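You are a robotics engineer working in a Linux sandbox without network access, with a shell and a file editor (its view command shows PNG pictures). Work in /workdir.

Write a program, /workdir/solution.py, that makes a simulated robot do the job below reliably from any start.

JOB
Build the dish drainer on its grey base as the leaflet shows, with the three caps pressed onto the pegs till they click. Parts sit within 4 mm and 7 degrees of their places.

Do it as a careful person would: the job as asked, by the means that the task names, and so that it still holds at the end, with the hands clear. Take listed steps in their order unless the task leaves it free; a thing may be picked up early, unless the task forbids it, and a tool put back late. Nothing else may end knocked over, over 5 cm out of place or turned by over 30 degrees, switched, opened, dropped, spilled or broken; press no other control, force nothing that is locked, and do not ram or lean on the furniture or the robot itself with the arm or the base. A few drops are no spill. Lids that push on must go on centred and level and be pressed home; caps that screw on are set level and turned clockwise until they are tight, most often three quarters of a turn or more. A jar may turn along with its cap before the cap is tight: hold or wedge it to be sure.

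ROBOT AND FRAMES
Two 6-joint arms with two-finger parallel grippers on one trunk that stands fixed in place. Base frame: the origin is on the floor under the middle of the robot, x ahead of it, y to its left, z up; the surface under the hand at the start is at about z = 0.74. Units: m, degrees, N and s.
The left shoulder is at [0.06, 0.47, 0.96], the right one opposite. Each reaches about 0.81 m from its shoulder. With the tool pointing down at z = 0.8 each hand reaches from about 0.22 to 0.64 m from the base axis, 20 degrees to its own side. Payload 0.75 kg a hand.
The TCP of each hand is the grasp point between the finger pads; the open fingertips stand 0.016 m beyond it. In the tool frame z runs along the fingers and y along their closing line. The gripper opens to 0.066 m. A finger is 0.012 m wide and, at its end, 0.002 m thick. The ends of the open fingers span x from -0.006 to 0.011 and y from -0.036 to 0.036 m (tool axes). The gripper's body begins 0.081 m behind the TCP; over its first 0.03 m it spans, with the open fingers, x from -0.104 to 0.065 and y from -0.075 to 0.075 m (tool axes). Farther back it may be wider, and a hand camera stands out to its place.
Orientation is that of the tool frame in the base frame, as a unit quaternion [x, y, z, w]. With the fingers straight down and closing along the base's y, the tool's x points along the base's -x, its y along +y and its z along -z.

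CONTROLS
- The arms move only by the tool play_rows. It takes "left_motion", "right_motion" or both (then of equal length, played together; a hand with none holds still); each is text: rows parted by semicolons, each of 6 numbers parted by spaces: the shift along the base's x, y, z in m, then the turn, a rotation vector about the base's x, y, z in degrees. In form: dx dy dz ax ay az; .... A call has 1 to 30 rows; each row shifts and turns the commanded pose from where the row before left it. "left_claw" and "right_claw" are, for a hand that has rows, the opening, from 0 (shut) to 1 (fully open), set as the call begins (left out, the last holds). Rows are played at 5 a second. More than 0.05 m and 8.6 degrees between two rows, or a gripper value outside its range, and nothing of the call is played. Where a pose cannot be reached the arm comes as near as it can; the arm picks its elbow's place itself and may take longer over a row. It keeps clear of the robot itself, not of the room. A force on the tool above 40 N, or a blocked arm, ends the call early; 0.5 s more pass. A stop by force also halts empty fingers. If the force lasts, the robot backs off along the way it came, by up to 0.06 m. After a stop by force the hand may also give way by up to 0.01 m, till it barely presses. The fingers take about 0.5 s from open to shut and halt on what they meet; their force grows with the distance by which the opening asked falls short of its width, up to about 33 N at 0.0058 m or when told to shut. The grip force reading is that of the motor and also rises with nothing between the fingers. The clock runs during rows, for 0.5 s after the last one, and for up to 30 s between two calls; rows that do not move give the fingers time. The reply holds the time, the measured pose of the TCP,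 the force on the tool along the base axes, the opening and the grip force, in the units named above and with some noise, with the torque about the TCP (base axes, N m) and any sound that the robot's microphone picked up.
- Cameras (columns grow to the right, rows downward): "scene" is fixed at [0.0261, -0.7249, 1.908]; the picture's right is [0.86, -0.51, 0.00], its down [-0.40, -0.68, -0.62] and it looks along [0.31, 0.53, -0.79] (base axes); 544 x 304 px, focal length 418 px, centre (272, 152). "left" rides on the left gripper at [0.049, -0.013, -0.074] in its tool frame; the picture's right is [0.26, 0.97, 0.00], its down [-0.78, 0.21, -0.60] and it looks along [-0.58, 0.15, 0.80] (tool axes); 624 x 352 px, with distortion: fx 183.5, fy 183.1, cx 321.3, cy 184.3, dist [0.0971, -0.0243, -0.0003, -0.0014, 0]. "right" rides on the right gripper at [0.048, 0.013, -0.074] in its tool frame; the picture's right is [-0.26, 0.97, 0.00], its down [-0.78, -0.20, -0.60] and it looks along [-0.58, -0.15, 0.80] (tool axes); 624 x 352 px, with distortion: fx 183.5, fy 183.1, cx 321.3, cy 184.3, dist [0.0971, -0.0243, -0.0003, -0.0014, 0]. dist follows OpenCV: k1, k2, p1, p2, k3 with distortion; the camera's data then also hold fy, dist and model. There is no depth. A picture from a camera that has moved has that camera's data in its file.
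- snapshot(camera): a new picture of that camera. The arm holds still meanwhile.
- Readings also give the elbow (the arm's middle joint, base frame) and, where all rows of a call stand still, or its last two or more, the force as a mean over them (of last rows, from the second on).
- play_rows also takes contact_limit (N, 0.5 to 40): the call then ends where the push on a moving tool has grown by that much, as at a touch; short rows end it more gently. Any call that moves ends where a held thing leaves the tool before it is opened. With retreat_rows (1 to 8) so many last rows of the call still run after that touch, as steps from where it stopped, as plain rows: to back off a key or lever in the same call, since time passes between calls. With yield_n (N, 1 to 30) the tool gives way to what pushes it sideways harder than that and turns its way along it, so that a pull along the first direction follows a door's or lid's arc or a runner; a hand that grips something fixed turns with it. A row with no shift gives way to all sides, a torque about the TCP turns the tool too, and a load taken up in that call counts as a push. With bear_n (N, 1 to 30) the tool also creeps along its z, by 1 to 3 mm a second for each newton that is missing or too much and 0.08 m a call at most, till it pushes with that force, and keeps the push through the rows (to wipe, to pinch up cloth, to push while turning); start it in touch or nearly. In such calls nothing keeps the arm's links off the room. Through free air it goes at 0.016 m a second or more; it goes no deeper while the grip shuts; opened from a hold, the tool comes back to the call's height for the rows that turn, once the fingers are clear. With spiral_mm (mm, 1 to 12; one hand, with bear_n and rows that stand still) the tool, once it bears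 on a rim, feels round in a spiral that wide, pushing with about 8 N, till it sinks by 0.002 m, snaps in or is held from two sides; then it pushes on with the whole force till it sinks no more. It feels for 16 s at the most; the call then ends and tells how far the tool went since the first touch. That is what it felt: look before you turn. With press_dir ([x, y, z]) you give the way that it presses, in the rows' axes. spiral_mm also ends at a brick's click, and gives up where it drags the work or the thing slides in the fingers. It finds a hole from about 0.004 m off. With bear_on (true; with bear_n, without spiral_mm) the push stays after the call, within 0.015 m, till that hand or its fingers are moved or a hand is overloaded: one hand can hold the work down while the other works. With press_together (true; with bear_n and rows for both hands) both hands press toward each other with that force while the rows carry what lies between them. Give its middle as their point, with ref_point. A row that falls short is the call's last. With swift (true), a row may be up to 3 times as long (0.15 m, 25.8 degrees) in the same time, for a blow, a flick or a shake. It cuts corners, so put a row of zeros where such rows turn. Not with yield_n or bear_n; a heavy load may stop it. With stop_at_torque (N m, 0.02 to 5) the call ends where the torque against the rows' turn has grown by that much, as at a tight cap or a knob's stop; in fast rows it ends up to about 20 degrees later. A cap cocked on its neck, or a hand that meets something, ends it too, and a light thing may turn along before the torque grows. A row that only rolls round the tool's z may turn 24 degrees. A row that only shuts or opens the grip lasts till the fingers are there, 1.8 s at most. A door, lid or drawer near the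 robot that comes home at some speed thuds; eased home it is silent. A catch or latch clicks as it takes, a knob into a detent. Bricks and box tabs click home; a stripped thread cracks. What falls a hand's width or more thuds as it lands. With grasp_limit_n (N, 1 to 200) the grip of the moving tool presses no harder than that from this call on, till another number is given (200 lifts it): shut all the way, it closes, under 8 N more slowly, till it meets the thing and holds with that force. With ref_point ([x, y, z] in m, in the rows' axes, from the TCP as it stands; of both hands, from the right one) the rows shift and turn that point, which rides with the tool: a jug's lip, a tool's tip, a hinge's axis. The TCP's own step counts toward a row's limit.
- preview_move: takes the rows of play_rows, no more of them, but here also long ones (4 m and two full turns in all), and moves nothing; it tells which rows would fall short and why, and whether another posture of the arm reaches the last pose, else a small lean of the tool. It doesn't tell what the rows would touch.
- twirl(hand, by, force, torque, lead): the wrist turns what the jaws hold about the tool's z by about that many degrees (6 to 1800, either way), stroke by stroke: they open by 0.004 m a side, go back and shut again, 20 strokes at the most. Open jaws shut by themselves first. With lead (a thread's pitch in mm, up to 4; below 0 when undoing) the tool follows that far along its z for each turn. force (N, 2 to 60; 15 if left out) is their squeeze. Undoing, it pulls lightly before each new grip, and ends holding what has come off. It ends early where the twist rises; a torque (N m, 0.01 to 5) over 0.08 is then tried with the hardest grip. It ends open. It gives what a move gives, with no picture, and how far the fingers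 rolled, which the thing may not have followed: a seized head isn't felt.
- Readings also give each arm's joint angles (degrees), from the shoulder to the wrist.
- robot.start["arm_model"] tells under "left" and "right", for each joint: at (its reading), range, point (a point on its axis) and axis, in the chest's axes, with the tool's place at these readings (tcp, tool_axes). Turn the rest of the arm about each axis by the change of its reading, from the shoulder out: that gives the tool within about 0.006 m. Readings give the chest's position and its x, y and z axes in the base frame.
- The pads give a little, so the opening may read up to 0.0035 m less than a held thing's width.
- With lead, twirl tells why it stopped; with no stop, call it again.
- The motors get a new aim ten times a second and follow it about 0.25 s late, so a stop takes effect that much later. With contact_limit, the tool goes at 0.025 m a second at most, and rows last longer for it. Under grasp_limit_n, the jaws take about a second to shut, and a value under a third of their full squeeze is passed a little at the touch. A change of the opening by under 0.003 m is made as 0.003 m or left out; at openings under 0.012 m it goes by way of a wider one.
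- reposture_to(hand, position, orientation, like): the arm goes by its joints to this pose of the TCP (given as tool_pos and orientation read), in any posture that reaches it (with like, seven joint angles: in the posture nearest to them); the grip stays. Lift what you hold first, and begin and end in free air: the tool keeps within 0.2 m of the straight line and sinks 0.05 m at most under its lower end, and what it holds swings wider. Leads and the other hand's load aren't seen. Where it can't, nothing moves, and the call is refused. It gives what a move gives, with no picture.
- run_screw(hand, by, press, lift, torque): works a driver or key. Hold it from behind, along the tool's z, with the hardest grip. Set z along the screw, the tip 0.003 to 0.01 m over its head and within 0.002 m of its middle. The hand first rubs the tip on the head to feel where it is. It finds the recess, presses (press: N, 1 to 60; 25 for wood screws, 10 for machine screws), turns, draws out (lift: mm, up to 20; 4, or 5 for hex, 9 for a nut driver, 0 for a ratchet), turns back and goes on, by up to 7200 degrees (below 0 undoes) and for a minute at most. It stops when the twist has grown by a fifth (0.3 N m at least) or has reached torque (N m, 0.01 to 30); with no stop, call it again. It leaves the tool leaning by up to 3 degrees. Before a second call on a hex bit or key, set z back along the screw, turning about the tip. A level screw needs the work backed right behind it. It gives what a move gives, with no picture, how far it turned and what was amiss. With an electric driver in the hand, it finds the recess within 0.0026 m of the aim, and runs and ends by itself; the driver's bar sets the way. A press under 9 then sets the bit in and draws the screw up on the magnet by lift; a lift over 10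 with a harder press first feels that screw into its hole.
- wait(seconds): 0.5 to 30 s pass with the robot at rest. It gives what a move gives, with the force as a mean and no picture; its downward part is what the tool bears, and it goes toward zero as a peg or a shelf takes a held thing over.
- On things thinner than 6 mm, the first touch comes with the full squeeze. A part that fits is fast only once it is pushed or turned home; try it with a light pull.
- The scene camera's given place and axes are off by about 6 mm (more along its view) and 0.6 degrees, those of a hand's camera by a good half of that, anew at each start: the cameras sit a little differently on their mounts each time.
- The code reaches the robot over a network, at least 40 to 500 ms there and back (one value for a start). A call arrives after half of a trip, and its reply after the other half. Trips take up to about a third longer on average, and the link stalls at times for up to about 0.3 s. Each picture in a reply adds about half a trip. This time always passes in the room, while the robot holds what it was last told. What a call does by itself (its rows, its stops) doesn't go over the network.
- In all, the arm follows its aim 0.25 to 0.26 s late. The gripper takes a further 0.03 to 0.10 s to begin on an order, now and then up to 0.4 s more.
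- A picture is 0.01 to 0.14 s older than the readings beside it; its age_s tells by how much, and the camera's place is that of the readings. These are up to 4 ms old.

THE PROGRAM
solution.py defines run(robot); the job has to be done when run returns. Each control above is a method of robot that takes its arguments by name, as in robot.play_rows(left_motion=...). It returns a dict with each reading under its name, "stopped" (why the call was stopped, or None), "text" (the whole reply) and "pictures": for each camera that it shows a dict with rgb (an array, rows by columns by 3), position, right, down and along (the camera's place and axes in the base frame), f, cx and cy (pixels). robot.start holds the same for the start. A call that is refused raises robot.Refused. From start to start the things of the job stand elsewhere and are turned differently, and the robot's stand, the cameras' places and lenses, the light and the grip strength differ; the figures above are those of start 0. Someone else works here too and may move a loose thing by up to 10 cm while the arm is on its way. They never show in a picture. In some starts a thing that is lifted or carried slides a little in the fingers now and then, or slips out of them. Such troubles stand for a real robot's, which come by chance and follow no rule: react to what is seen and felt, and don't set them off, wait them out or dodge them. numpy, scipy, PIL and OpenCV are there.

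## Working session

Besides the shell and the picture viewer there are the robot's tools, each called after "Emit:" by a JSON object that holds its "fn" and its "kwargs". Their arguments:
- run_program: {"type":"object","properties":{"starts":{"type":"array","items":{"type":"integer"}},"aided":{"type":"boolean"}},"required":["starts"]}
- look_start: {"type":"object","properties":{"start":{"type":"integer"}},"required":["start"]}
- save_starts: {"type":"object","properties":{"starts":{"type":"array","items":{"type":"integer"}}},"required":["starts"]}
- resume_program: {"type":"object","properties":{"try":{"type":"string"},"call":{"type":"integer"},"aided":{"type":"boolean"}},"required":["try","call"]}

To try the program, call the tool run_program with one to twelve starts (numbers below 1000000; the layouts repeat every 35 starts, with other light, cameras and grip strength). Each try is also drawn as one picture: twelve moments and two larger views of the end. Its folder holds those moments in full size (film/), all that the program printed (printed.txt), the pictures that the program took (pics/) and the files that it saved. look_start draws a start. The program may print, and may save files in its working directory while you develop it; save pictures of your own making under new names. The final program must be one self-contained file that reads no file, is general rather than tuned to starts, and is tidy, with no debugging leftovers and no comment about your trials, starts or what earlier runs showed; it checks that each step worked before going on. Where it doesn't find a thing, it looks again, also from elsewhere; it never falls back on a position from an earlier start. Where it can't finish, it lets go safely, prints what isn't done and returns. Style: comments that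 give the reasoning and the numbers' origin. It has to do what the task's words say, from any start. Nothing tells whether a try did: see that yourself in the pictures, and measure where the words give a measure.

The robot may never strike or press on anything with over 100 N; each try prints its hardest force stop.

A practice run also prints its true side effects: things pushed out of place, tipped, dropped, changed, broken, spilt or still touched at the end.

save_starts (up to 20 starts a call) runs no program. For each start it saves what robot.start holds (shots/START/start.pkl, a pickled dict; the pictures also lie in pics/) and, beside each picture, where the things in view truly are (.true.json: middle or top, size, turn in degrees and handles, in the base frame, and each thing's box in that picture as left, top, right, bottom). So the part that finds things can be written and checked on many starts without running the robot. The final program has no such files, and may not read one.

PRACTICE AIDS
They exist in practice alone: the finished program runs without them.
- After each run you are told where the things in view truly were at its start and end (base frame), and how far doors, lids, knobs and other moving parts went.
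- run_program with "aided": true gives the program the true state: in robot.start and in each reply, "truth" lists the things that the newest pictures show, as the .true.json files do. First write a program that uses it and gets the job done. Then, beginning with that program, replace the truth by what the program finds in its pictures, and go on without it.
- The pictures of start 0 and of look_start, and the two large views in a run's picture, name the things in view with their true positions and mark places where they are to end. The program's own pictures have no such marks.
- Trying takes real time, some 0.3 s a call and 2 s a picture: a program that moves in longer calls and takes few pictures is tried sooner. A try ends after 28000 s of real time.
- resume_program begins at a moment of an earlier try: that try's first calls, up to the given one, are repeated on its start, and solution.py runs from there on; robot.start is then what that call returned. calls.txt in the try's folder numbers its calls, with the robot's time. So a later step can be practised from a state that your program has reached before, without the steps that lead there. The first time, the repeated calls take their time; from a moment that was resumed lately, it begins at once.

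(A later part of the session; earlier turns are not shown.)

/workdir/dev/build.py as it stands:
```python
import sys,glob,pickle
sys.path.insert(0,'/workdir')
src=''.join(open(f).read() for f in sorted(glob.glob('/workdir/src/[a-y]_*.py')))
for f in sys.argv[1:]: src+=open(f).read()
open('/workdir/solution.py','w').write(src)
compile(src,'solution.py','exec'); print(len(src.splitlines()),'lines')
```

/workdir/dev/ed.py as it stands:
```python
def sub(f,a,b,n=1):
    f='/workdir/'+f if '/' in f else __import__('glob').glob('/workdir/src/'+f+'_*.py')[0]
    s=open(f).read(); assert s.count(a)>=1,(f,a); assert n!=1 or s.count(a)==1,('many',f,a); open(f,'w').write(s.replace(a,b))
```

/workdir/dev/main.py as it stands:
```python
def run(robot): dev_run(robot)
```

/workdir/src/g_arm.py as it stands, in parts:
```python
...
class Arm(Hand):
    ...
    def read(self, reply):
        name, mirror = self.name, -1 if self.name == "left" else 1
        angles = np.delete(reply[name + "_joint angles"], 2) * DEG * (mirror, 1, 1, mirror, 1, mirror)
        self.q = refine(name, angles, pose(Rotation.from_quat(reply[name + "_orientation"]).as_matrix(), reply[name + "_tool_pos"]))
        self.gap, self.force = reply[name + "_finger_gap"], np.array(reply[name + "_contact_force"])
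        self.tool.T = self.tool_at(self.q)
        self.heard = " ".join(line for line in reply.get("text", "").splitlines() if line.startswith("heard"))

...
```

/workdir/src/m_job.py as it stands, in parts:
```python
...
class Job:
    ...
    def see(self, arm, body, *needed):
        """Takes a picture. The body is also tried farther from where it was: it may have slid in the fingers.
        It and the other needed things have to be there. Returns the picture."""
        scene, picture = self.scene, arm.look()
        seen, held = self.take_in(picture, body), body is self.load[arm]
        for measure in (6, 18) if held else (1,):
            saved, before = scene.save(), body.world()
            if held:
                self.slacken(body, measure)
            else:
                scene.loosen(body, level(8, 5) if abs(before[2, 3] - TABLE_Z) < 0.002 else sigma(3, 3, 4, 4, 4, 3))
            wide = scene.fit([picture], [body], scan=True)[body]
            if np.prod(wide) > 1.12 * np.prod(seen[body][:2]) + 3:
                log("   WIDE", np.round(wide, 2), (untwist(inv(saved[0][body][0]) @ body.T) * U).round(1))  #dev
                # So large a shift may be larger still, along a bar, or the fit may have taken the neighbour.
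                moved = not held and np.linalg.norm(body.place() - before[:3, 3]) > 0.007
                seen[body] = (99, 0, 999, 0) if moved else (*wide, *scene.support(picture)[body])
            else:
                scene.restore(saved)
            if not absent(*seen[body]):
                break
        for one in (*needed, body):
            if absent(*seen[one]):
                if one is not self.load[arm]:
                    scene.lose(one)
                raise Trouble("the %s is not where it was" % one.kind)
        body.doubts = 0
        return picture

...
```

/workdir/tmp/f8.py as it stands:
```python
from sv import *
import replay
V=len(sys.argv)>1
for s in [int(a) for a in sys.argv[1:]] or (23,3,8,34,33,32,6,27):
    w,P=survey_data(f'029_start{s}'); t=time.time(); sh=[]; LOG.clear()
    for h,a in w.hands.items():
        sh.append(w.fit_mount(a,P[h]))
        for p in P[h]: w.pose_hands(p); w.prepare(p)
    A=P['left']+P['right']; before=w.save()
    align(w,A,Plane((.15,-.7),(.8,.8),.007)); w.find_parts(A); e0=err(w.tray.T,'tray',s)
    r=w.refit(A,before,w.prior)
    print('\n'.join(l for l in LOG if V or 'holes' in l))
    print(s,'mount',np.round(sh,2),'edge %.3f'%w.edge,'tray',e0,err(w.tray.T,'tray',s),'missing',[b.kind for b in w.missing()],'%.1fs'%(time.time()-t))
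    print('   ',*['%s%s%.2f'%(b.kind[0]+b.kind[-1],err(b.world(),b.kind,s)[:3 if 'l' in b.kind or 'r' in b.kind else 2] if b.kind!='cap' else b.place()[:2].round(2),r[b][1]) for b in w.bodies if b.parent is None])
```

```bash
cd /workdir && python3 - <<'E'
exec(open('/workdir/dev/ed.py').read())
sub('m',"np.prod(wide) > 1.12 * np.prod(seen[body][:2]) + 3","np.prod(wide) > 1.05 * np.prod(seen[body][:2]) + 3")
E
export OMP_NUM_THREADS=1; cd tmp; python3 f8.py 8 23 34 2>&1 | cut -c1-420; cd ..;  python3 dev/build.py dev/harness.py dev/main.py
```

```text
confirm tray [0.44  0.106 0.74]: 136 0.81 colour 1.00
confirm holder [0.473 -0.236  0.74]: 303 0.22 colour 0.09
confirm holder [0.473 -0.236  0.74]: 289 0.77 colour 0.96
confirm hoop rail [0.405 0.389 0.74]: 65 0.85 colour 0.99
confirm hoop rail [0.458 0.293 0.74]: 79 0.82 colour 1.00
confirm peg rail [0.4   0.337 0.74]: 79 0.68 colour 1.00
confirm bearer [0.513 0.589 0.74]: 107 0.86 colour 1.00
confirm bearer [0.383 0.455 0.74]: 103 0.71 colour 1.00
confirm cup [0.284 -0.137  0.74]: 53 0.67 colour 1.00
confirm cap [0.326 -0.361  0.74]: 27 0.71 colour 0.97
confirm cap [0.351 -0.163  0.74]: 24 0.89 colour 1.00
confirm cap [0.59  -0.098  0.74]: 27 0.89 colour 0.89
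holes [[[-0.0, -0.0], [0.26, 0.26], [0.27, 0.27]], [[0.27, -0.09], [0.0, 0.06], [0.07, 0.05]]]
8 mount [1. 1.] edge 0.211 tray [-9.9 -0.1  0.6] [-9.2 -0.1  0.4] missing [] 24.3s
    ty[-9.2 -0.1  0.4]0.82 hr[-9.4 -1.4 -0.1]0.82 br[-8.5 -0.6  0. ]0.92 br[-8.3 -0.3  0.2]0.90 cp[-9.5 -0.1]0.74 cp[ 0.33 -0.36]0.77 cp[ 0.35 -0.16]0.91 cp[ 0.59 -0.1 ]0.96 hl[-8.5 -0.3  0.1]0.75 hl[-9.   0.3  0.3]0.81 pl[-8.4  0.3 -0.3]0.86
confirm tray [0.622 0.113 0.74]: 113 0.77 colour 1.00
confirm holder [0.618 -0.191  0.74]: 345 0.18 colour 0.09
confirm holder [0.618 -0.191  0.74]: 349 0.92 colour 0.98
confirm hoop rail [0.569 0.45  0.74]: 75 0.84 colour 0.98
confirm hoop rail [0.619 0.346 0.74]: 81 0.91 colour 1.00
confirm peg rail [0.441 0.152 0.74]: 81 0.82 colour 0.99
confirm bearer [0.594 0.565 0.74]: 117 0.83 colour 1.00
confirm bearer [0.566 0.517 0.74]: 131 0.93 colour 1.00
confirm cup [0.438 -0.196  0.74]: 54 0.79 colour 1.00
confirm cap [0.478 -0.085  0.74]: 27 0.96 colour 0.92
confirm cap [0.427 -0.066  0.74]: 24 0.96 colour 1.00
confirm cap [0.492 -0.332  0.74]: 28 0.77 colour 0.98
holes [[[0.01, 0.01], [0.23, 0.23], [0.28, 0.28]], [[0.27, -0.09], [0.01, 0.04], [0.05, 0.05]]]
23 mount [1. 1.] edge 0.364 tray [ 4.9 14.1  0.9] [ 4.7 12.6  0.8] missing [] 24.2s
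    ty[ 4.7 12.6  0.8]0.83 hr[ 9.8 12.9  1.1]0.91 br[-5.7 12.6  1.8]0.82 br[-4.6 12.1  1.1]0.91 cp[ 9.6 10. ]0.81 cp[ 0.48 -0.08]0.98 cp[ 0.43 -0.06]1.00 cp[ 0.49 -0.33]0.90 hl[2.6 9.6 1.4]0.88 hl[-0.6 13.6  1.3]0.91 pl[-2.4 12.7  1.3]0.87
confirm tray [0.437 0.053 0.74]: 125 0.84 colour 1.00
confirm holder [0.481 -0.319  0.74]: 273 0.23 colour 0.09
confirm holder [0.481 -0.319  0.74]: 303 0.83 colour 0.97
confirm hoop rail [0.221 0.097 0.74]: 107 0.76 colour 1.00
confirm hoop rail [0.401 0.278 0.74]: 72 0.95 colour 0.99
confirm peg rail [0.414 0.36  0.74]: 73 0.75 colour 0.96
confirm bearer [0.373 0.405 0.74]: 109 0.90 colour 0.99
confirm bearer [0.362 0.515 0.74]: 110 0.95 colour 1.00
confirm cup [0.263 -0.187  0.74]: 49 0.64 colour 0.99
confirm cup [0.202 -0.568  0.74]: 35 0.13 colour 0.37
confirm cup [0.499 -0.823  0.74]: 19 0.02 colour 0.73
confirm cup [0.361 -0.826  0.74]: 33 0.01 colour 0.72
confirm cap [0.35  -0.167  0.74]: 24 0.94 colour 0.97
confirm cap [0.317 -0.341  0.74]: 29 0.96 colour 0.98
confirm cap [0.222 -0.457  0.74]: 10 0.91 colour 1.00
holes [[[0.28, 0.28], [0.28, 0.28], [0.02, 0.02]], [[0.04, 0.05], [0.03, 0.02], [-0.09, 0.27]]]
34 mount [1. 1.] edge 0.181 tray [ 3.7 -1.1 -0.1] [ 3.3 -1.2 -0.2] missing [] 24.6s
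    ty[ 3.3 -1.2 -0.2]0.85 hr[ 2.4 -1.2 -0.1]0.87 br[ 4.2 -0.2 -0.1]0.85 br[ 4.2  0.1 -0.4]0.95 cp[2.1 0.2]0.78 cp[ 0.35 -0.17]0.99 cp[ 0.32 -0.34]0.99 cp[ 0.22 -0.46]1.00 hl[3.7 0.1 0.2]0.80 hl[ 4.3 -0.4  0.3]0.92 pl[4.1 0.  0.2]0.82
2446 lines
```

Emit:
{"fn": "run_program", "kwargs": {"starts": [35,36,37,38,39,40,41,42,43,44,45,46], "aided": true}}

```text
start 35: the program ran to its end; ended at 1274 s after 1009 calls; force stops 0; side effects: drainer tip2 is still touched; picture: runs/032_start35/film.png
truly, at the start (base frame, m): drainer base middle [0.516, 0.093, 0.75], turned -89.0 degrees; notched bearer middle [0.489, 0.57, 0.753], turned -70.0 degrees; notched bearer middle [0.39, 0.482, 0.753], turned -82.0 degrees; hoop rail middle [0.45, 0.293, 0.754], turned -1.0 degrees; hoop rail middle [0.498, 0.336, 0.754], turned 0.0 degrees; peg rail middle [0.475, 0.4, 0.761], turned 0.0 degrees; plate hoop middle [0.523, -0.131, 0.794], turned -85.0 degrees; plate hoop middle [0.527, -0.175, 0.794], turned -85.0 degrees; plate hoop middle [0.531, -0.219, 0.794], turned -85.0 degrees; plate hoop middle [0.536, -0.262, 0.794], turned -85.0 degrees; plate hoop middle [0.54, -0.306, 0.794], turned -85.0 degrees; glass peg middle [0.433, -0.161, 0.8], turned -85.0 degrees; glass peg middle [0.439, -0.227, 0.8], turned -85.0 degrees; glass peg middle [0.445, -0.293, 0.8], turned -85.0 degrees; cutlery cup middle [0.356, -0.331, 0.785], turned -171.0 degrees; peg cap middle [0.333, 0.034, 0.749], turned -47.0 degrees
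truly, at the end (base frame, m): drainer base middle [0.368, 0.074, 0.75], turned -86.0 degrees; notched bearer middle [0.359, 0.194, 0.759], turned -86.0 degrees; notched bearer middle [0.378, -0.045, 0.759], turned 94.0 degrees; hoop rail middle [0.293, 0.068, 0.771], turned -86.0 degrees; hoop rail middle [0.369, 0.074, 0.771], turned -86.0 degrees; peg rail middle [0.444, 0.08, 0.778], turned -86.0 degrees; plate hoop middle [0.331, 0.071, 0.817], turned -86.0 degrees; plate hoop middle [0.334, 0.023, 0.817], turned -85.0 degrees; plate hoop middle [0.338, -0.025, 0.817], turned -85.0 degrees; plate hoop middle [0.327, 0.119, 0.817], turned -86.0 degrees; plate hoop middle [0.323, 0.169, 0.817], turned -86.0 degrees; glass peg middle [0.437, 0.175, 0.823], turned -132.0 degrees; glass peg middle [0.442, 0.115, 0.823], turned 28.0 degrees; glass peg middle [0.446, 0.056, 0.823], turned 18.0 degrees; cutlery cup middle [0.356, -0.331, 0.785], turned -171.0 degrees; peg cap middle [0.442, 0.115, 0.875], turned 2.0 degrees
Trouble: the cap is not where it was
Trouble: the bearer is not where it was
Trouble: out of reach
Trouble: out of reach
Trouble: out of reach
Trouble: the tray is not where it was
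Trouble: not found: tray, bearer, bearer, hoop rail, hoop rail, peg rail, hoop, hoop, hoop, hoop, hoop, peg, peg, peg, cap, cap
1009 JUDGE BAD br0.7 hl1.1 hl1.0 pl0.7 hp1.0 hp0.7 hp1.3 hp0.3 hp1.9 pg0.1 pg0.7 pg0.8 cp0.7 cp0.8 cp271.8 calls 1009 t None cpu 158

start 36: the program ran to its end; ended at 329 s after 229 calls; force stops 0; side effects: none; picture: runs/032_start36/film.png
truly, at the start (base frame, m): drainer base middle [0.542, 0.083, 0.75], turned 180.0 degrees; notched bearer middle [0.555, 0.384, 0.753], turned -79.0 degrees; notched bearer middle [0.596, 0.524, 0.753], turned 44.0 degrees; hoop rail middle [0.503, 0.23, 0.754], turned 2.0 degrees; hoop rail middle [0.564, 0.281, 0.754], turned 2.0 degrees; peg rail middle [0.558, 0.328, 0.761], turned 0.0 degrees; plate hoop middle [0.565, -0.206, 0.794], turned -85.0 degrees; plate hoop middle [0.569, -0.25, 0.794], turned -85.0 degrees; plate hoop middle [0.573, -0.294, 0.794], turned -85.0 degrees; plate hoop middle [0.576, -0.338, 0.794], turned -85.0 degrees; plate hoop middle [0.58, -0.382, 0.794], turned -85.0 degrees; glass peg middle [0.475, -0.236, 0.8], turned -85.0 degrees; glass peg middle [0.48, -0.301, 0.8], turned -85.0 degrees; glass peg middle [0.485, -0.367, 0.8], turned -85.0 degrees; cutlery cup middle [0.418, -0.115, 0.785], turned 141.0 degrees; peg cap middle [0.518, -0.445, 0.749], turned -127.0 degrees
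truly, at the end (base frame, m): drainer base middle [0.47, 0.038, 0.75], turned -179.0 degrees; notched bearer middle [0.35, 0.035, 0.759], turned -179.0 degrees; notched bearer middle [0.59, 0.041, 0.759], turned 1.0 degrees; hoop rail middle [0.503, 0.23, 0.754], turned 2.0 degrees; hoop rail middle [0.47, 0.038, 0.771], turned 1.0 degrees; peg rail middle [0.627, 0.332, 0.761], turned 0.0 degrees; plate hoop middle [0.565, -0.206, 0.794], turned -85.0 degrees; plate hoop middle [0.569, -0.25, 0.794], turned -85.0 degrees; plate hoop middle [0.573, -0.294, 0.794], turned -85.0 degrees; plate hoop middle [0.576, -0.338, 0.794], turned -85.0 degrees; plate hoop middle [0.58, -0.382, 0.794], turned -85.0 degrees; glass peg middle [0.475, -0.236, 0.8], turned -85.0 degrees; glass peg middle [0.48, -0.301, 0.8], turned -85.0 degrees; glass peg middle [0.485, -0.367, 0.8], turned -85.0 degrees; cutlery cup middle [0.441, -0.132, 0.785], turned 141.0 degrees; peg cap middle [0.518, -0.445, 0.749], turned -127.0 degrees
Giving up: no way to the seat of a hoop rail
229 JUDGE BAD br0.9 br0.9 hl122.2 hl0.0 pl401.8 hp284.6 hp328.5 hp372.5 hp416.4 hp460.5 pg200.8 pg265.6 pg331.2 cp128.6 cp426.8 calls 229 t 328.1 cpu 45

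start 37: the program ran to its end; ended at 1896 s after 1760 calls; force stops 0; side effects: none; picture: runs/032_start37/film.png
truly, at the start (base frame, m): drainer base middle [0.395, -0.008, 0.75], turned -93.0 degrees; notched bearer middle [0.408, 0.345, 0.753], turned -91.0 degrees; notched bearer middle [0.465, 0.483, 0.753], turned 148.0 degrees; hoop rail middle [0.474, 0.197, 0.754], turned -1.0 degrees; hoop rail middle [0.451, 0.258, 0.754], turned -1.0 degrees; peg rail middle [0.425, 0.3, 0.761], turned 0.0 degrees; plate hoop middle [0.497, -0.245, 0.794], turned -89.0 degrees; plate hoop middle [0.498, -0.289, 0.794], turned -89.0 degrees; plate hoop middle [0.498, -0.333, 0.794], turned -89.0 degrees; plate hoop middle [0.499, -0.377, 0.794], turned -89.0 degrees; plate hoop middle [0.5, -0.42, 0.794], turned -89.0 degrees; glass peg middle [0.404, -0.268, 0.8], turned -89.0 degrees; glass peg middle [0.405, -0.334, 0.8], turned -89.0 degrees; glass peg middle [0.406, -0.4, 0.8], turned -89.0 degrees; cutlery cup middle [0.399, -0.529, 0.785], turned 163.0 degrees; peg cap middle [0.562, -0.089, 0.749], turned -108.0 degrees
truly, at the end (base frame, m): drainer base middle [0.361, -0.029, 0.75], turned -93.0 degrees; notched bearer middle [0.368, 0.091, 0.759], turned -93.0 degrees; notched bearer middle [0.355, -0.149, 0.759], turned 87.0 degrees; hoop rail middle [0.362, -0.028, 0.771], turned -93.0 degrees; hoop rail middle [0.286, -0.024, 0.771], turned -93.0 degrees; peg rail middle [0.467, 0.348, 0.761], turned -91.0 degrees; plate hoop middle [0.497, -0.261, 0.794], turned -89.0 degrees; plate hoop middle [0.498, -0.304, 0.794], turned -89.0 degrees; plate hoop middle [0.499, -0.348, 0.794], turned -89.0 degrees; plate hoop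 middle [0.5, -0.392, 0.794], turned -89.0 degrees; plate hoop middle [0.5, -0.436, 0.794], turned -89.0 degrees; glass peg middle [0.404, -0.282, 0.8], turned -89.0 degrees; glass peg middle [0.405, -0.348, 0.8], turned -89.0 degrees; glass peg middle [0.407, -0.414, 0.8], turned -89.0 degrees; cutlery cup middle [0.399, -0.529, 0.785], turned 163.0 degrees; peg cap middle [0.562, -0.089, 0.749], turned -108.0 degrees
Trouble: the peg rail is not home
Trouble: the peg rail is not home
Trouble: the peg rail is not home
Trouble: the peg rail is not home
Trouble: the peg rail is not home
Trouble: the peg rail is not home
Trouble: the peg rail is not home
Trouble: the peg rail is not home
Trouble: the peg rail has slipped out
Trouble: the peg rail is not where it was
Trouble: the peg rail is not where it was
Trouble: the peg rail is not where it was
Trouble: the peg rail is not home
Trouble: the peg rail does not go in
Trouble: the peg rail does not go in
Trouble: the peg rail does not go in
Trouble: the peg rail does not go in
Trouble: the peg rail does not go in
Trouble: the peg rail is not home
Trouble: the peg rail is not where it was
Trouble: the peg rail does not go in
Trouble: the bearer is not where it was
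Trouble: the peg rail is not where it was
[ WARN:0@3175.113] global loadsave.cpp:1063 imwrite_ Unsupported depth image for selected encoder is fallbacked to CV_8U.
Trouble: not found: tray, bearer, hoop rail, hoop rail, peg rail
1760 JUDGE BAD br0.7 br0.3 hl1.4 hl1.4 pl382.5 hp227.2 hp256.4 hp289.8 hp325.7 hp362.9 pg228.4 pg293.6 pg358.9 cp392.1 cp181.3 calls 1760 t 1896.2 cpu 226

start 38: the program ran to its end; ended at 1427 s after 1281 calls; force stops 0; side effects: none; picture: runs/032_start38/film.png
truly, at the start (base frame, m): drainer base middle [0.364, -0.019, 0.75], turned -93.0 degrees; notched bearer middle [0.438, 0.351, 0.753], turned -95.0 degrees; notched bearer middle [0.532, 0.445, 0.753], turned 59.0 degrees; hoop rail middle [0.43, 0.192, 0.754], turned -5.0 degrees; hoop rail middle [0.425, 0.245, 0.754], turned 0.0 degrees; peg rail middle [0.393, 0.299, 0.761], turned 1.0 degrees; plate hoop middle [0.552, -0.245, 0.794], turned -90.0 degrees; plate hoop middle [0.552, -0.289, 0.794], turned -90.0 degrees; plate hoop middle [0.552, -0.333, 0.794], turned -90.0 degrees; plate hoop middle [0.552, -0.377, 0.794], turned -90.0 degrees; plate hoop middle [0.552, -0.421, 0.794], turned -90.0 degrees; glass peg middle [0.459, -0.268, 0.8], turned -90.0 degrees; glass peg middle [0.459, -0.334, 0.8], turned -90.0 degrees; glass peg middle [0.459, -0.4, 0.8], turned -90.0 degrees; cutlery cup middle [0.486, -0.543, 0.785], turned 71.0 degrees; peg cap middle [0.383, -0.276, 0.749], turned 4.0 degrees
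truly, at the end (base frame, m): drainer base middle [0.365, -0.019, 0.75], turned -93.0 degrees; notched bearer middle [0.372, 0.101, 0.759], turned -93.0 degrees; notched bearer middle [0.358, -0.138, 0.759], turned -93.0 degrees; hoop rail middle [0.289, -0.014, 0.771], turned -93.0 degrees; hoop rail middle [0.365, -0.018, 0.771], turned 87.0 degrees; peg rail middle [0.441, -0.023, 0.778], turned -93.0 degrees; plate hoop middle [0.33, 0.032, 0.817], turned -94.0 degrees; plate hoop middle [0.327, -0.015, 0.817], turned -93.0 degrees; plate hoop middle [0.325, -0.064, 0.817], turned -93.0 degrees; plate hoop middle [0.322, -0.11, 0.817], turned -93.0 degrees; plate hoop middle [0.333, 0.08, 0.817], turned -94.0 degrees; glass peg middle [0.447, 0.073, 0.823], turned 10.0 degrees; glass peg middle [0.444, 0.013, 0.823], turned 12.0 degrees; glass peg middle [0.44, -0.047, 0.823], turned 27.0 degrees; cutlery cup middle [0.435, -0.13, 0.829], turned -157.0 degrees; peg cap middle [0.444, 0.013, 0.875], turned -61.0 degrees
Trouble: stopped in row 14 (right hand): the held thing left the tool; the commanded pose is now the measured one
Trouble: the bearer is not where it was
Trouble: the hoop rail does not go in
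Trouble: the hoop rail does not go in
solution.py:2401: RuntimeWarning: invalid value encountered in arccos
  return 'reach %.3f lean %.0f q456 %.0f %.0f %.0f' % (np.linalg.norm(wrist_of(arm.name, T)), np.arccos(-T[2, 2]) / DEG, *q[3:])
Trouble: the bearer is not where it was
1281 JUDGE ok br0.7 br1.1 hl1.0 hl1.0 pl0.1 hp1.2 hp2.0 hp1.1 hp2.9 hp1.5 pg1.1 pg1.2 pg0.4 cp0.9 cp1.2 calls 1281 t 1426.4 cpu 140

start 39: the program ran to its end; ended at 614 s after 518 calls; force stops 0; side effects: drainer rail0 is still touched; picture: runs/032_start39/film.png
truly, at the start (base frame, m): drainer base middle [0.459, 0.038, 0.75], turned -92.0 degrees; notched bearer middle [0.37, 0.42, 0.753], turned -103.0 degrees; notched bearer middle [0.41, 0.515, 0.753], turned -87.0 degrees; hoop rail middle [0.407, 0.253, 0.754], turned 0.0 degrees; hoop rail middle [0.433, 0.302, 0.754], turned 2.0 degrees; peg rail middle [0.426, 0.356, 0.761], turned 1.0 degrees; plate hoop middle [0.528, -0.23, 0.794], turned -86.0 degrees; plate hoop middle [0.531, -0.274, 0.794], turned -86.0 degrees; plate hoop middle [0.535, -0.318, 0.794], turned -86.0 degrees; plate hoop middle [0.538, -0.361, 0.794], turned -86.0 degrees; plate hoop middle [0.541, -0.405, 0.794], turned -86.0 degrees; glass peg middle [0.437, -0.259, 0.8], turned -86.0 degrees; glass peg middle [0.442, -0.325, 0.8], turned -86.0 degrees; glass peg middle [0.447, -0.39, 0.8], turned -86.0 degrees; cutlery cup middle [0.325, -0.261, 0.785], turned -74.0 degrees; peg cap middle [0.286, -0.378, 0.749], turned 116.0 degrees
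truly, at the end (base frame, m): drainer base middle [0.375, -0.015, 0.75], turned -92.0 degrees; notched bearer middle [0.379, 0.105, 0.759], turned -92.0 degrees; notched bearer middle [0.369, -0.135, 0.759], turned -92.0 degrees; hoop rail middle [0.515, 0.323, 0.983], turned 2.0 degrees; hoop rail middle [0.374, -0.016, 0.771], turned 88.0 degrees; peg rail middle [0.426, 0.356, 0.761], turned 1.0 degrees; plate hoop middle [0.528, -0.23, 0.794], turned -86.0 degrees; plate hoop middle [0.531, -0.274, 0.794], turned -86.0 degrees; plate hoop middle [0.535, -0.318, 0.794], turned -86.0 degrees; plate hoop middle [0.538, -0.361, 0.794], turned -86.0 degrees; plate hoop middle [0.541, -0.405, 0.794], turned -86.0 degrees; glass peg middle [0.437, -0.259, 0.8], turned -86.0 degrees; glass peg middle [0.442, -0.325, 0.8], turned -86.0 degrees; glass peg middle [0.447, -0.39, 0.8], turned -86.0 degrees; cutlery cup middle [0.325, -0.261, 0.785], turned -74.0 degrees; peg cap middle [0.286, -0.378, 0.749], turned 116.0 degrees
Trouble: the hoop rail does not go in
Trouble: the bearer is not where it was
Trouble: the tray is not where it was
Trouble: not found: tray, bearer, bearer, hoop rail
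518 JUDGE BAD br0.2 br1.8 hl364.6 hl1.4 pl390.0 hp168.5 hp203.5 hp242.0 hp280.8 hp321.7 pg207.9 pg262.5 pg320.6 cp360.1 cp297.8 calls 518 t None cpu 73

start 40: the program ran to its end; ended at 1858 s after 1599 calls; force stops 6, the hardest at 49 N; side effects: drainer rail1 is still touched; picture: runs/032_start40/film.png
truly, at the start (base frame, m): drainer base middle [0.516, -0.06, 0.75], turned -93.0 degrees; notched bearer middle [0.52, 0.305, 0.753], turned -90.0 degrees; notched bearer middle [0.527, 0.424, 0.753], turned -156.0 degrees; hoop rail middle [0.488, 0.147, 0.754], turned -2.0 degrees; hoop rail middle [0.498, 0.199, 0.754], turned 3.0 degrees; peg rail middle [0.499, 0.257, 0.761], turned 3.0 degrees; plate hoop middle [0.573, -0.277, 0.794], turned -87.0 degrees; plate hoop middle [0.575, -0.321, 0.794], turned -87.0 degrees; plate hoop middle [0.577, -0.365, 0.794], turned -87.0 degrees; plate hoop middle [0.579, -0.409, 0.794], turned -87.0 degrees; plate hoop middle [0.581, -0.453, 0.794], turned -87.0 degrees; glass peg middle [0.481, -0.303, 0.8], turned -87.0 degrees; glass peg middle [0.484, -0.369, 0.8], turned -87.0 degrees; glass peg middle [0.487, -0.435, 0.8], turned -87.0 degrees; cutlery cup middle [0.452, -0.608, 0.785], turned -28.0 degrees; peg cap middle [0.679, -0.177, 0.749], turned 140.0 degrees
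truly, at the end (base frame, m): drainer base middle [0.437, -0.067, 0.75], turned -94.0 degrees; notched bearer middle [0.459, 0.076, 0.759], turned -94.0 degrees; notched bearer middle [0.442, -0.163, 0.759], turned 86.0 degrees; hoop rail middle [0.488, 0.147, 0.754], turned -2.0 degrees; hoop rail middle [0.576, 0.299, 0.987], turned 0.0 degrees; peg rail middle [0.499, 0.257, 0.761], turned 3.0 degrees; plate hoop middle [0.573, -0.277, 0.794], turned -87.0 degrees; plate hoop middle [0.575, -0.321, 0.794], turned -87.0 degrees; plate hoop middle [0.577, -0.365, 0.794], turned -87.0 degrees; plate hoop middle [0.579, -0.409, 0.794], turned -87.0 degrees; plate hoop middle [0.581, -0.453, 0.794], turned -87.0 degrees; glass peg middle [0.481, -0.303, 0.8], turned -87.0 degrees; glass peg middle [0.484, -0.369, 0.8], turned -87.0 degrees; glass peg middle [0.487, -0.435, 0.8], turned -87.0 degrees; cutlery cup middle [0.452, -0.608, 0.785], turned -28.0 degrees; peg cap middle [0.679, -0.177, 0.749], turned 140.0 degrees
Trouble: out of reach
Trouble: the bearer is not where it was
Trouble: the bearer is not where it was
Trouble: stopped in row 1 (right hand): the force on the tool passed its limit at 43 N (the readings are from after the stop); the commanded pose is now the measured one
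Trouble: the bearer is not between the fingers
Trouble: the bearer is not between the fingers
Trouble: the bearer is not between the fingers
Trouble: the bearer is not between the fingers
Trouble: the bearer is not between the fingers
Trouble: the bearer is not home
Trouble: stopped in row 1 (left hand): the force on the tool passed its limit at 49 N (the readings are from after the stop); the commanded pose is now the measured one
Trouble: stopped in row 1 (left hand): the force on the tool passed its limit at 40 N (the readings are from after the stop); the commanded pose is now the measured one
Trouble: stopped in row 1 (left hand): the force on the tool passed its limit at 40 N (the readings are from after the stop); the commanded pose is now the measured one
Trouble: the hoop rail does not go in
Trouble: the hoop rail does not go in
Trouble: the bearer is not where it was
Trouble: stopped in row 1 (left hand): the force on the tool passed its limit at 49 N (the readings are from after the stop); the commanded pose is now the measured one
Trouble: stopped in row 1 (left hand): the force on the tool passed its limit at 40 N (the readings are from after the stop); the commanded pose is now the measured one
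Trouble: the hoop rail does not go in
Trouble: the hoop rail does not go in
Trouble: the hoop rail does not go in
Trouble: the tray is not where it was
Trouble: not found: tray, bearer, bearer
1599 JUDGE BAD br27.0 br27.2 hl220.6 hl418.5 pl330.0 hp216.4 hp244.5 hp276.7 hp311.9 hp349.1 pg210.2 pg275.1 pg340.4 cp433.6 cp224.9 calls 1599 t None cpu 170

start 41: the program ran to its end; ended at 2781 s after 2533 calls; force stops 0; side effects: none; picture: runs/032_start41/film.png
truly, at the start (base frame, m): drainer base middle [0.524, 0.045, 0.75], turned -88.0 degrees; notched bearer middle [0.502, 0.455, 0.753], turned -98.0 degrees; notched bearer middle [0.547, 0.507, 0.753], turned -91.0 degrees; hoop rail middle [0.511, 0.267, 0.754], turned -9.0 degrees; hoop rail middle [0.547, 0.38, 0.754], turned -177.0 degrees; peg rail middle [0.567, 0.583, 0.761], turned 166.0 degrees; plate hoop middle [0.598, -0.19, 0.794], turned -71.0 degrees; plate hoop middle [0.612, -0.231, 0.794], turned -71.0 degrees; plate hoop middle [0.625, -0.273, 0.794], turned -71.0 degrees; plate hoop middle [0.639, -0.315, 0.794], turned -71.0 degrees; plate hoop middle [0.653, -0.357, 0.794], turned -71.0 degrees; glass peg middle [0.516, -0.24, 0.8], turned -71.0 degrees; glass peg middle [0.537, -0.303, 0.8], turned -71.0 degrees; glass peg middle [0.558, -0.365, 0.8], turned -71.0 degrees; cutlery cup middle [0.421, -0.437, 0.785], turned 118.0 degrees; peg cap middle [0.361, -0.036, 0.749], turned -22.0 degrees
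truly, at the end (base frame, m): drainer base middle [0.445, -0.005, 0.75], turned -89.0 degrees; notched bearer middle [0.443, 0.115, 0.759], turned -89.0 degrees; notched bearer middle [0.447, -0.125, 0.759], turned -89.0 degrees; hoop rail middle [0.521, -0.004, 0.771], turned -89.0 degrees; hoop rail middle [0.445, -0.006, 0.771], turned 91.0 degrees; peg rail middle [0.369, -0.007, 0.778], turned 91.0 degrees; plate hoop middle [0.493, 0.004, 0.778], turned 1.0 degrees; plate hoop middle [0.612, -0.232, 0.794], turned -71.0 degrees; plate hoop middle [0.625, -0.273, 0.794], turned -71.0 degrees; plate hoop middle [0.639, -0.315, 0.794], turned -71.0 degrees; plate hoop middle [0.653, -0.357, 0.794], turned -71.0 degrees; glass peg middle [0.537, -0.303, 0.8], turned -71.0 degrees; glass peg middle [0.558, -0.365, 0.8], turned -71.0 degrees; cutlery cup middle [0.421, -0.437, 0.785], turned 118.0 degrees; peg cap middle [0.4, -0.328, 0.749], turned 66.0 degrees; peg cap middle [0.583, 0.332, 0.749], turned -39.0 degrees
Trouble: out of reach
Trouble: the bearer is not where it was
Trouble: the hoop rail does not go in
Trouble: the hoop rail does not go in
Trouble: the hoop rail does not go in
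Trouble: the hoop rail does not go in
Trouble: the hoop rail does not go in
Trouble: the hoop rail does not go in
Trouble: the hoop rail does not go in
Trouble: the hoop rail does not go in
Trouble: the bearer is not where it was
Trouble: the hoop rail is not home
Trouble: the hoop rail is not home
Trouble: the bearer is not where it was
Trouble: the bearer is not where it was
Trouble: the hoop rail does not go in
Trouble: the hoop rail does not go in
Trouble: the hoop rail does not go in
Trouble: the hoop rail does not go in
Trouble: the bearer is not where it was
Trouble: the hoop rail is not home
Trouble: the hoop is not where it was
Trouble: not found: hoop
2533 JUDGE BAD br0.1 br0.1 hl0.3 hl1.0 pl0.7 hp29.1 hp184.6 hp223.7 hp265.4 hp307.8 pg201.5 pg261.7 pg323.5 cp543.2 cp429.1 calls 2533 t 2780.4 cpu 240

start 42: the program ran to its end; ended at 1280 s after 916 calls; force stops 1, the hardest at 40 N; side effects: none; picture: runs/032_start42/film.png
truly, at the start (base frame, m): drainer base middle [0.564, -0.013, 0.75], turned -92.0 degrees; notched bearer middle [0.49, 0.34, 0.753], turned -92.0 degrees; notched bearer middle [0.502, 0.447, 0.753], turned -68.0 degrees; hoop rail middle [0.583, 0.199, 0.754], turned -2.0 degrees; hoop rail middle [0.525, 0.245, 0.754], turned 0.0 degrees; peg rail middle [0.641, 0.285, 0.761], turned 180.0 degrees; plate hoop middle [0.647, -0.283, 0.794], turned -100.0 degrees; plate hoop middle [0.639, -0.327, 0.794], turned -100.0 degrees; plate hoop middle [0.631, -0.37, 0.794], turned -100.0 degrees; plate hoop middle [0.623, -0.413, 0.794], turned -100.0 degrees; plate hoop middle [0.616, -0.457, 0.794], turned -100.0 degrees; glass peg middle [0.552, -0.288, 0.8], turned -100.0 degrees; glass peg middle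 [0.54, -0.353, 0.8], turned -100.0 degrees; glass peg middle [0.528, -0.418, 0.8], turned -100.0 degrees; cutlery cup middle [0.393, -0.081, 0.785], turned -16.0 degrees; peg cap middle [0.469, -0.396, 0.749], turned -65.0 degrees
truly, at the end (base frame, m): drainer base middle [0.428, -0.067, 0.75], turned -93.0 degrees; notched bearer middle [0.433, 0.052, 0.759], turned -93.0 degrees; notched bearer middle [0.422, -0.187, 0.759], turned 87.0 degrees; hoop rail middle [0.427, -0.067, 0.771], turned -93.0 degrees; hoop rail middle [0.503, -0.071, 0.771], turned -93.0 degrees; peg rail middle [0.351, -0.064, 0.778], turned -93.0 degrees; plate hoop middle [0.461, -0.165, 0.817], turned -92.0 degrees; plate hoop middle [0.463, -0.117, 0.817], turned -92.0 degrees; plate hoop middle [0.465, -0.069, 0.817], turned -92.0 degrees; plate hoop middle [0.467, -0.021, 0.817], turned -92.0 degrees; plate hoop middle [0.47, 0.027, 0.817], turned -92.0 degrees; glass peg middle [0.356, 0.031, 0.823], turned -19.0 degrees; glass peg middle [0.35, -0.089, 0.823], turned -28.0 degrees; glass peg middle [0.353, -0.028, 0.823], turned -155.0 degrees; cutlery cup middle [0.346, -0.173, 0.829], turned 9.0 degrees; peg cap middle [0.356, 0.031, 0.875], turned -94.0 degrees
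Trouble: stopped in row 2 (right hand): the force on the tool passed its limit at 40 N (the readings are from after the stop); the commanded pose is now the measured one
916 JUDGE BAD br1.5 br0.3 hl1.0 hl0.9 pl1.5 hp0.2 hp0.4 hp0.9 hp1.5 hp1.0 pg70.1 pg10.0 pg11.1 cp218.1 cp70.1 calls 916 t 1279.2 cpu 108

start 43: the program ran to its end; ended at 249 s after 173 calls; force stops 0; side effects: none; picture: runs/032_start43/film.png
truly, at the start (base frame, m): drainer base middle [0.45, 0.106, 0.75], turned 176.0 degrees; notched bearer middle [0.392, 0.455, 0.753], turned 99.0 degrees; notched bearer middle [0.523, 0.589, 0.753], turned -73.0 degrees; hoop rail middle [0.469, 0.292, 0.754], turned 0.0 degrees; hoop rail middle [0.41, 0.338, 0.754], turned -2.0 degrees; peg rail middle [0.415, 0.389, 0.761], turned 1.0 degrees; plate hoop middle [0.51, -0.147, 0.794], turned -90.0 degrees; plate hoop middle [0.51, -0.191, 0.794], turned -90.0 degrees; plate hoop middle [0.51, -0.235, 0.794], turned -90.0 degrees; plate hoop middle [0.51, -0.279, 0.794], turned -90.0 degrees; plate hoop middle [0.51, -0.323, 0.794], turned -90.0 degrees; glass peg middle [0.417, -0.169, 0.8], turned -90.0 degrees; glass peg middle [0.417, -0.235, 0.8], turned -90.0 degrees; glass peg middle [0.417, -0.301, 0.8], turned -90.0 degrees; cutlery cup middle [0.294, -0.136, 0.785], turned -22.0 degrees; peg cap middle [0.337, -0.361, 0.749], turned -44.0 degrees
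truly, at the end (base frame, m): drainer base middle [0.404, 0.035, 0.75], turned 177.0 degrees; notched bearer middle [0.525, 0.03, 0.759], turned 177.0 degrees; notched bearer middle [0.285, 0.04, 0.759], turned 177.0 degrees; hoop rail middle [0.405, 0.035, 0.771], turned -3.0 degrees; hoop rail middle [0.41, 0.338, 0.754], turned -2.0 degrees; peg rail middle [0.415, 0.389, 0.761], turned 1.0 degrees; plate hoop middle [0.51, -0.147, 0.794], turned -90.0 degrees; plate hoop middle [0.51, -0.191, 0.794], turned -90.0 degrees; plate hoop middle [0.51, -0.235, 0.794], turned -90.0 degrees; plate hoop middle [0.51, -0.279, 0.794], turned -90.0 degrees; plate hoop middle [0.51, -0.323, 0.794], turned -90.0 degrees; glass peg middle [0.417, -0.169, 0.8], turned -90.0 degrees; glass peg middle [0.417, -0.235, 0.8], turned -90.0 degrees; glass peg middle [0.417, -0.301, 0.8], turned -90.0 degrees; cutlery cup middle [0.294, -0.136, 0.785], turned -22.0 degrees; peg cap middle [0.337, -0.361, 0.749], turned -44.0 degrees
solution.py:1708: RuntimeWarning: invalid value encountered in scalar subtract
  first = best_carry(starts[body], site, best[0] - extra - rough_costs(site, ends[body]).min())
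Giving up: no way to the seat of a hoop rail
173 JUDGE BAD br1.7 br1.5 hl1.0 hl227.7 pl430.5 hp216.3 hp260.1 hp303.9 hp347.8 hp391.7 pg129.7 pg194.5 pg259.9 cp110.4 cp347.4 calls 173 t 248.7 cpu 41

start 44: the program ran to its end; ended at 3348 s after 3036 calls; force stops 0; side effects: drainer rail0 is still touched; drainer rail0 does not stay where it was left; picture: runs/032_start44/film.png
truly, at the start (base frame, m): drainer base middle [0.428, 0.0, 0.75], turned -90.0 degrees; notched bearer middle [0.411, 0.372, 0.753], turned 90.0 degrees; notched bearer middle [0.41, 0.463, 0.753], turned 70.0 degrees; hoop rail middle [0.424, 0.202, 0.754], turned 1.0 degrees; hoop rail middle [0.425, 0.245, 0.754], turned 0.0 degrees; peg rail middle [0.438, 0.31, 0.761], turned -2.0 degrees; plate hoop middle [0.501, -0.218, 0.794], turned -77.0 degrees; plate hoop middle [0.511, -0.261, 0.794], turned -77.0 degrees; plate hoop middle [0.521, -0.304, 0.794], turned -77.0 degrees; plate hoop middle [0.53, -0.347, 0.794], turned -77.0 degrees; plate hoop middle [0.54, -0.39, 0.794], turned -77.0 degrees; glass peg middle [0.415, -0.26, 0.8], turned -77.0 degrees; glass peg middle [0.43, -0.325, 0.8], turned -77.0 degrees; glass peg middle [0.445, -0.389, 0.8], turned -77.0 degrees; cutlery cup middle [0.311, -0.291, 0.785], turned 147.0 degrees; peg cap middle [0.341, -0.426, 0.749], turned -170.0 degrees
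truly, at the end (base frame, m): drainer base middle [0.366, -0.028, 0.75], turned -90.0 degrees; notched bearer middle [0.366, -0.148, 0.759], turned 90.0 degrees; notched bearer middle [0.367, 0.092, 0.759], turned 90.0 degrees; hoop rail middle [0.367, -0.028, 0.798], turned -122.0 degrees; hoop rail middle [0.378, 0.253, 0.754], turned 0.0 degrees; peg rail middle [0.438, 0.31, 0.761], turned -2.0 degrees; plate hoop middle [0.501, -0.218, 0.794], turned -77.0 degrees; plate hoop middle [0.511, -0.261, 0.794], turned -77.0 degrees; plate hoop middle [0.521, -0.304, 0.794], turned -77.0 degrees; plate hoop middle [0.53, -0.347, 0.794], turned -77.0 degrees; plate hoop middle [0.54, -0.39, 0.794], turned -77.0 degrees; glass peg middle [0.415, -0.26, 0.8], turned -77.0 degrees; glass peg middle [0.43, -0.325, 0.8], turned -77.0 degrees; glass peg middle [0.445, -0.389, 0.8], turned -77.0 degrees; cutlery cup middle [0.311, -0.291, 0.785], turned 147.0 degrees; peg cap middle [0.341, -0.426, 0.749], turned -170.0 degrees
Trouble: out of reach
Trouble: out of reach
Trouble: the hoop rail does not go in
Trouble: the hoop rail does not go in
solution.py:2401: RuntimeWarning: invalid value encountered in arccos
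  return 'reach %.3f lean %.0f q456 %.0f %.0f %.0f' % (np.linalg.norm(wrist_of(arm.name, T)), np.arccos(-T[2, 2]) / DEG, *q[3:])
Trouble: the hoop rail does not go in
Trouble: the hoop rail does not go in
Trouble: the hoop rail does not go in
Trouble: the hoop rail does not go in
Trouble: the hoop rail is not home
Trouble: the hoop rail does not go in
Trouble: the hoop rail does not go in
Trouble: the hoop rail does not go in
Trouble: the hoop rail does not go in
Trouble: the bearer is not where it was
Trouble: the bearer is not where it was
Trouble: the hoop rail does not go in
Trouble: the bearer is not where it was
Trouble: the hoop rail does not go in
Trouble: the hoop rail does not go in
Trouble: the hoop rail does not go in
Trouble: the hoop rail does not go in
Trouble: the bearer is not where it was
Trouble: the bearer is not where it was
Trouble: the bearer is not where it was
Trouble: the bearer is not where it was
3036 JUDGE BAD br0.0 br1.0 hl26.0 hl281.8 pl338.5 hp198.2 hp229.8 hp264.9 hp301.8 hp340.9 pg211.0 pg274.2 pg337.8 cp207.9 calls 3036 t None cpu 272

start 45: the program ran to its end; ended at 570 s after 472 calls; force stops 0; side effects: none; picture: runs/032_start45/film.png
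truly, at the start (base frame, m): drainer base middle [0.567, 0.044, 0.75], turned -89.0 degrees; notched bearer middle [0.581, 0.409, 0.753], turned -102.0 degrees; notched bearer middle [0.525, 0.502, 0.753], turned 78.0 degrees; hoop rail middle [0.516, 0.237, 0.754], turned 0.0 degrees; hoop rail middle [0.547, 0.295, 0.754], turned -5.0 degrees; peg rail middle [0.525, 0.35, 0.761], turned 0.0 degrees; plate hoop middle [0.647, -0.238, 0.794], turned -90.0 degrees; plate hoop middle [0.647, -0.282, 0.794], turned -90.0 degrees; plate hoop middle [0.648, -0.326, 0.794], turned -90.0 degrees; plate hoop middle [0.648, -0.37, 0.794], turned -90.0 degrees; plate hoop middle [0.648, -0.414, 0.794], turned -90.0 degrees; glass peg middle [0.554, -0.261, 0.8], turned -90.0 degrees; glass peg middle [0.555, -0.327, 0.8], turned -90.0 degrees; glass peg middle [0.555, -0.393, 0.8], turned -90.0 degrees; cutlery cup middle [0.399, -0.257, 0.785], turned -142.0 degrees; peg cap middle [0.6, -0.162, 0.749], turned -84.0 degrees
truly, at the end (base frame, m): drainer base middle [0.442, 0.025, 0.75], turned -89.0 degrees; notched bearer middle [0.445, -0.096, 0.759], turned -89.0 degrees; notched bearer middle [0.439, 0.144, 0.759], turned 91.0 degrees; hoop rail middle [0.518, 0.026, 0.771], turned -88.0 degrees; hoop rail middle [0.442, 0.024, 0.771], turned -88.0 degrees; peg rail middle [0.366, 0.023, 0.778], turned 92.0 degrees; plate hoop middle [0.647, -0.238, 0.794], turned -90.0 degrees; plate hoop middle [0.647, -0.282, 0.794], turned -90.0 degrees; plate hoop middle [0.647, -0.326, 0.794], turned -90.0 degrees; plate hoop middle [0.648, -0.37, 0.794], turned -90.0 degrees; plate hoop middle [0.483, 0.019, 0.795], turned -143.0 degrees; glass peg middle [0.554,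 -0.26, 0.8], turned -90.0 degrees; glass peg middle [0.554, -0.326, 0.8], turned -90.0 degrees; glass peg middle [0.555, -0.392, 0.8], turned -90.0 degrees; cutlery cup middle [0.399, -0.257, 0.785], turned -142.0 degrees; peg cap middle [0.391, -0.187, 0.749], turned -33.0 degrees
Trouble: the hoop rail is not home
Trouble: the hoop is not where it was
Trouble: not found: hoop
472 JUDGE BAD br1.4 br1.3 hl0.3 hl1.0 pl0.7 hp236.6 hp269.6 hp305.3 hp343.5 hp23.2 pg265.5 pg315.6 pg371.2 cp392.8 cp279.1 calls 472 t 569.7 cpu 75

start 46: the program ran to its end; ended at 244 s after 171 calls; force stops 0; side effects: none; picture: runs/032_start46/film.png
truly, at the start (base frame, m): drainer base middle [0.411, 0.072, 0.75], turned 177.0 degrees; notched bearer middle [0.442, 0.409, 0.753], turned -89.0 degrees; notched bearer middle [0.511, 0.513, 0.753], turned 125.0 degrees; hoop rail middle [0.465, 0.247, 0.754], turned -2.0 degrees; hoop rail middle [0.425, 0.295, 0.754], turned 0.0 degrees; peg rail middle [0.438, 0.361, 0.761], turned 3.0 degrees; plate hoop middle [0.554, -0.159, 0.794], turned -92.0 degrees; plate hoop middle [0.553, -0.203, 0.794], turned -92.0 degrees; plate hoop middle [0.551, -0.247, 0.794], turned -92.0 degrees; plate hoop middle [0.55, -0.291, 0.794], turned -92.0 degrees; plate hoop middle [0.549, -0.335, 0.794], turned -92.0 degrees; glass peg middle [0.461, -0.178, 0.8], turned -92.0 degrees; glass peg middle [0.458, -0.244, 0.8], turned -92.0 degrees; glass peg middle [0.456, -0.31, 0.8], turned -92.0 degrees; cutlery cup middle [0.34, -0.294, 0.785], turned -138.0 degrees; peg cap middle [0.262, -0.319, 0.749], turned 56.0 degrees
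truly, at the end (base frame, m): drainer base middle [0.386, 0.025, 0.75], turned 177.0 degrees; notched bearer middle [0.505, 0.019, 0.759], turned -3.0 degrees; notched bearer middle [0.266, 0.031, 0.759], turned -3.0 degrees; hoop rail middle [0.385, 0.025, 0.771], turned -3.0 degrees; hoop rail middle [0.425, 0.295, 0.754], turned 0.0 degrees; peg rail middle [0.438, 0.361, 0.761], turned 3.0 degrees; plate hoop middle [0.554, -0.159, 0.794], turned -92.0 degrees; plate hoop middle [0.553, -0.203, 0.794], turned -92.0 degrees; plate hoop middle [0.551, -0.247, 0.794], turned -92.0 degrees; plate hoop middle [0.55, -0.291, 0.794], turned -92.0 degrees; plate hoop middle [0.549, -0.335, 0.794], turned -92.0 degrees; glass peg middle [0.461, -0.178, 0.8], turned -92.0 degrees; glass peg middle [0.458, -0.244, 0.8], turned -92.0 degrees; glass peg middle [0.456, -0.31, 0.8], turned -92.0 degrees; cutlery cup middle [0.34, -0.294, 0.785], turned -138.0 degrees; peg cap middle [0.262, -0.319, 0.749], turned 56.0 degrees
solution.py:1708: RuntimeWarning: invalid value encountered in scalar subtract
  first = best_carry(starts[body], site, best[0] - extra - rough_costs(site, ends[body]).min())
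Giving up: no way to the seat of a hoop rail
171 JUDGE BAD br0.9 br0.3 hl1.0 hl198.0 pl416.0 hp229.1 hp270.9 hp313.1 hp355.9 hp399.0 pg125.4 pg190.5 pg256.1 cp261.2 cp312.5 calls 171 t 243.4 cpu 40
```

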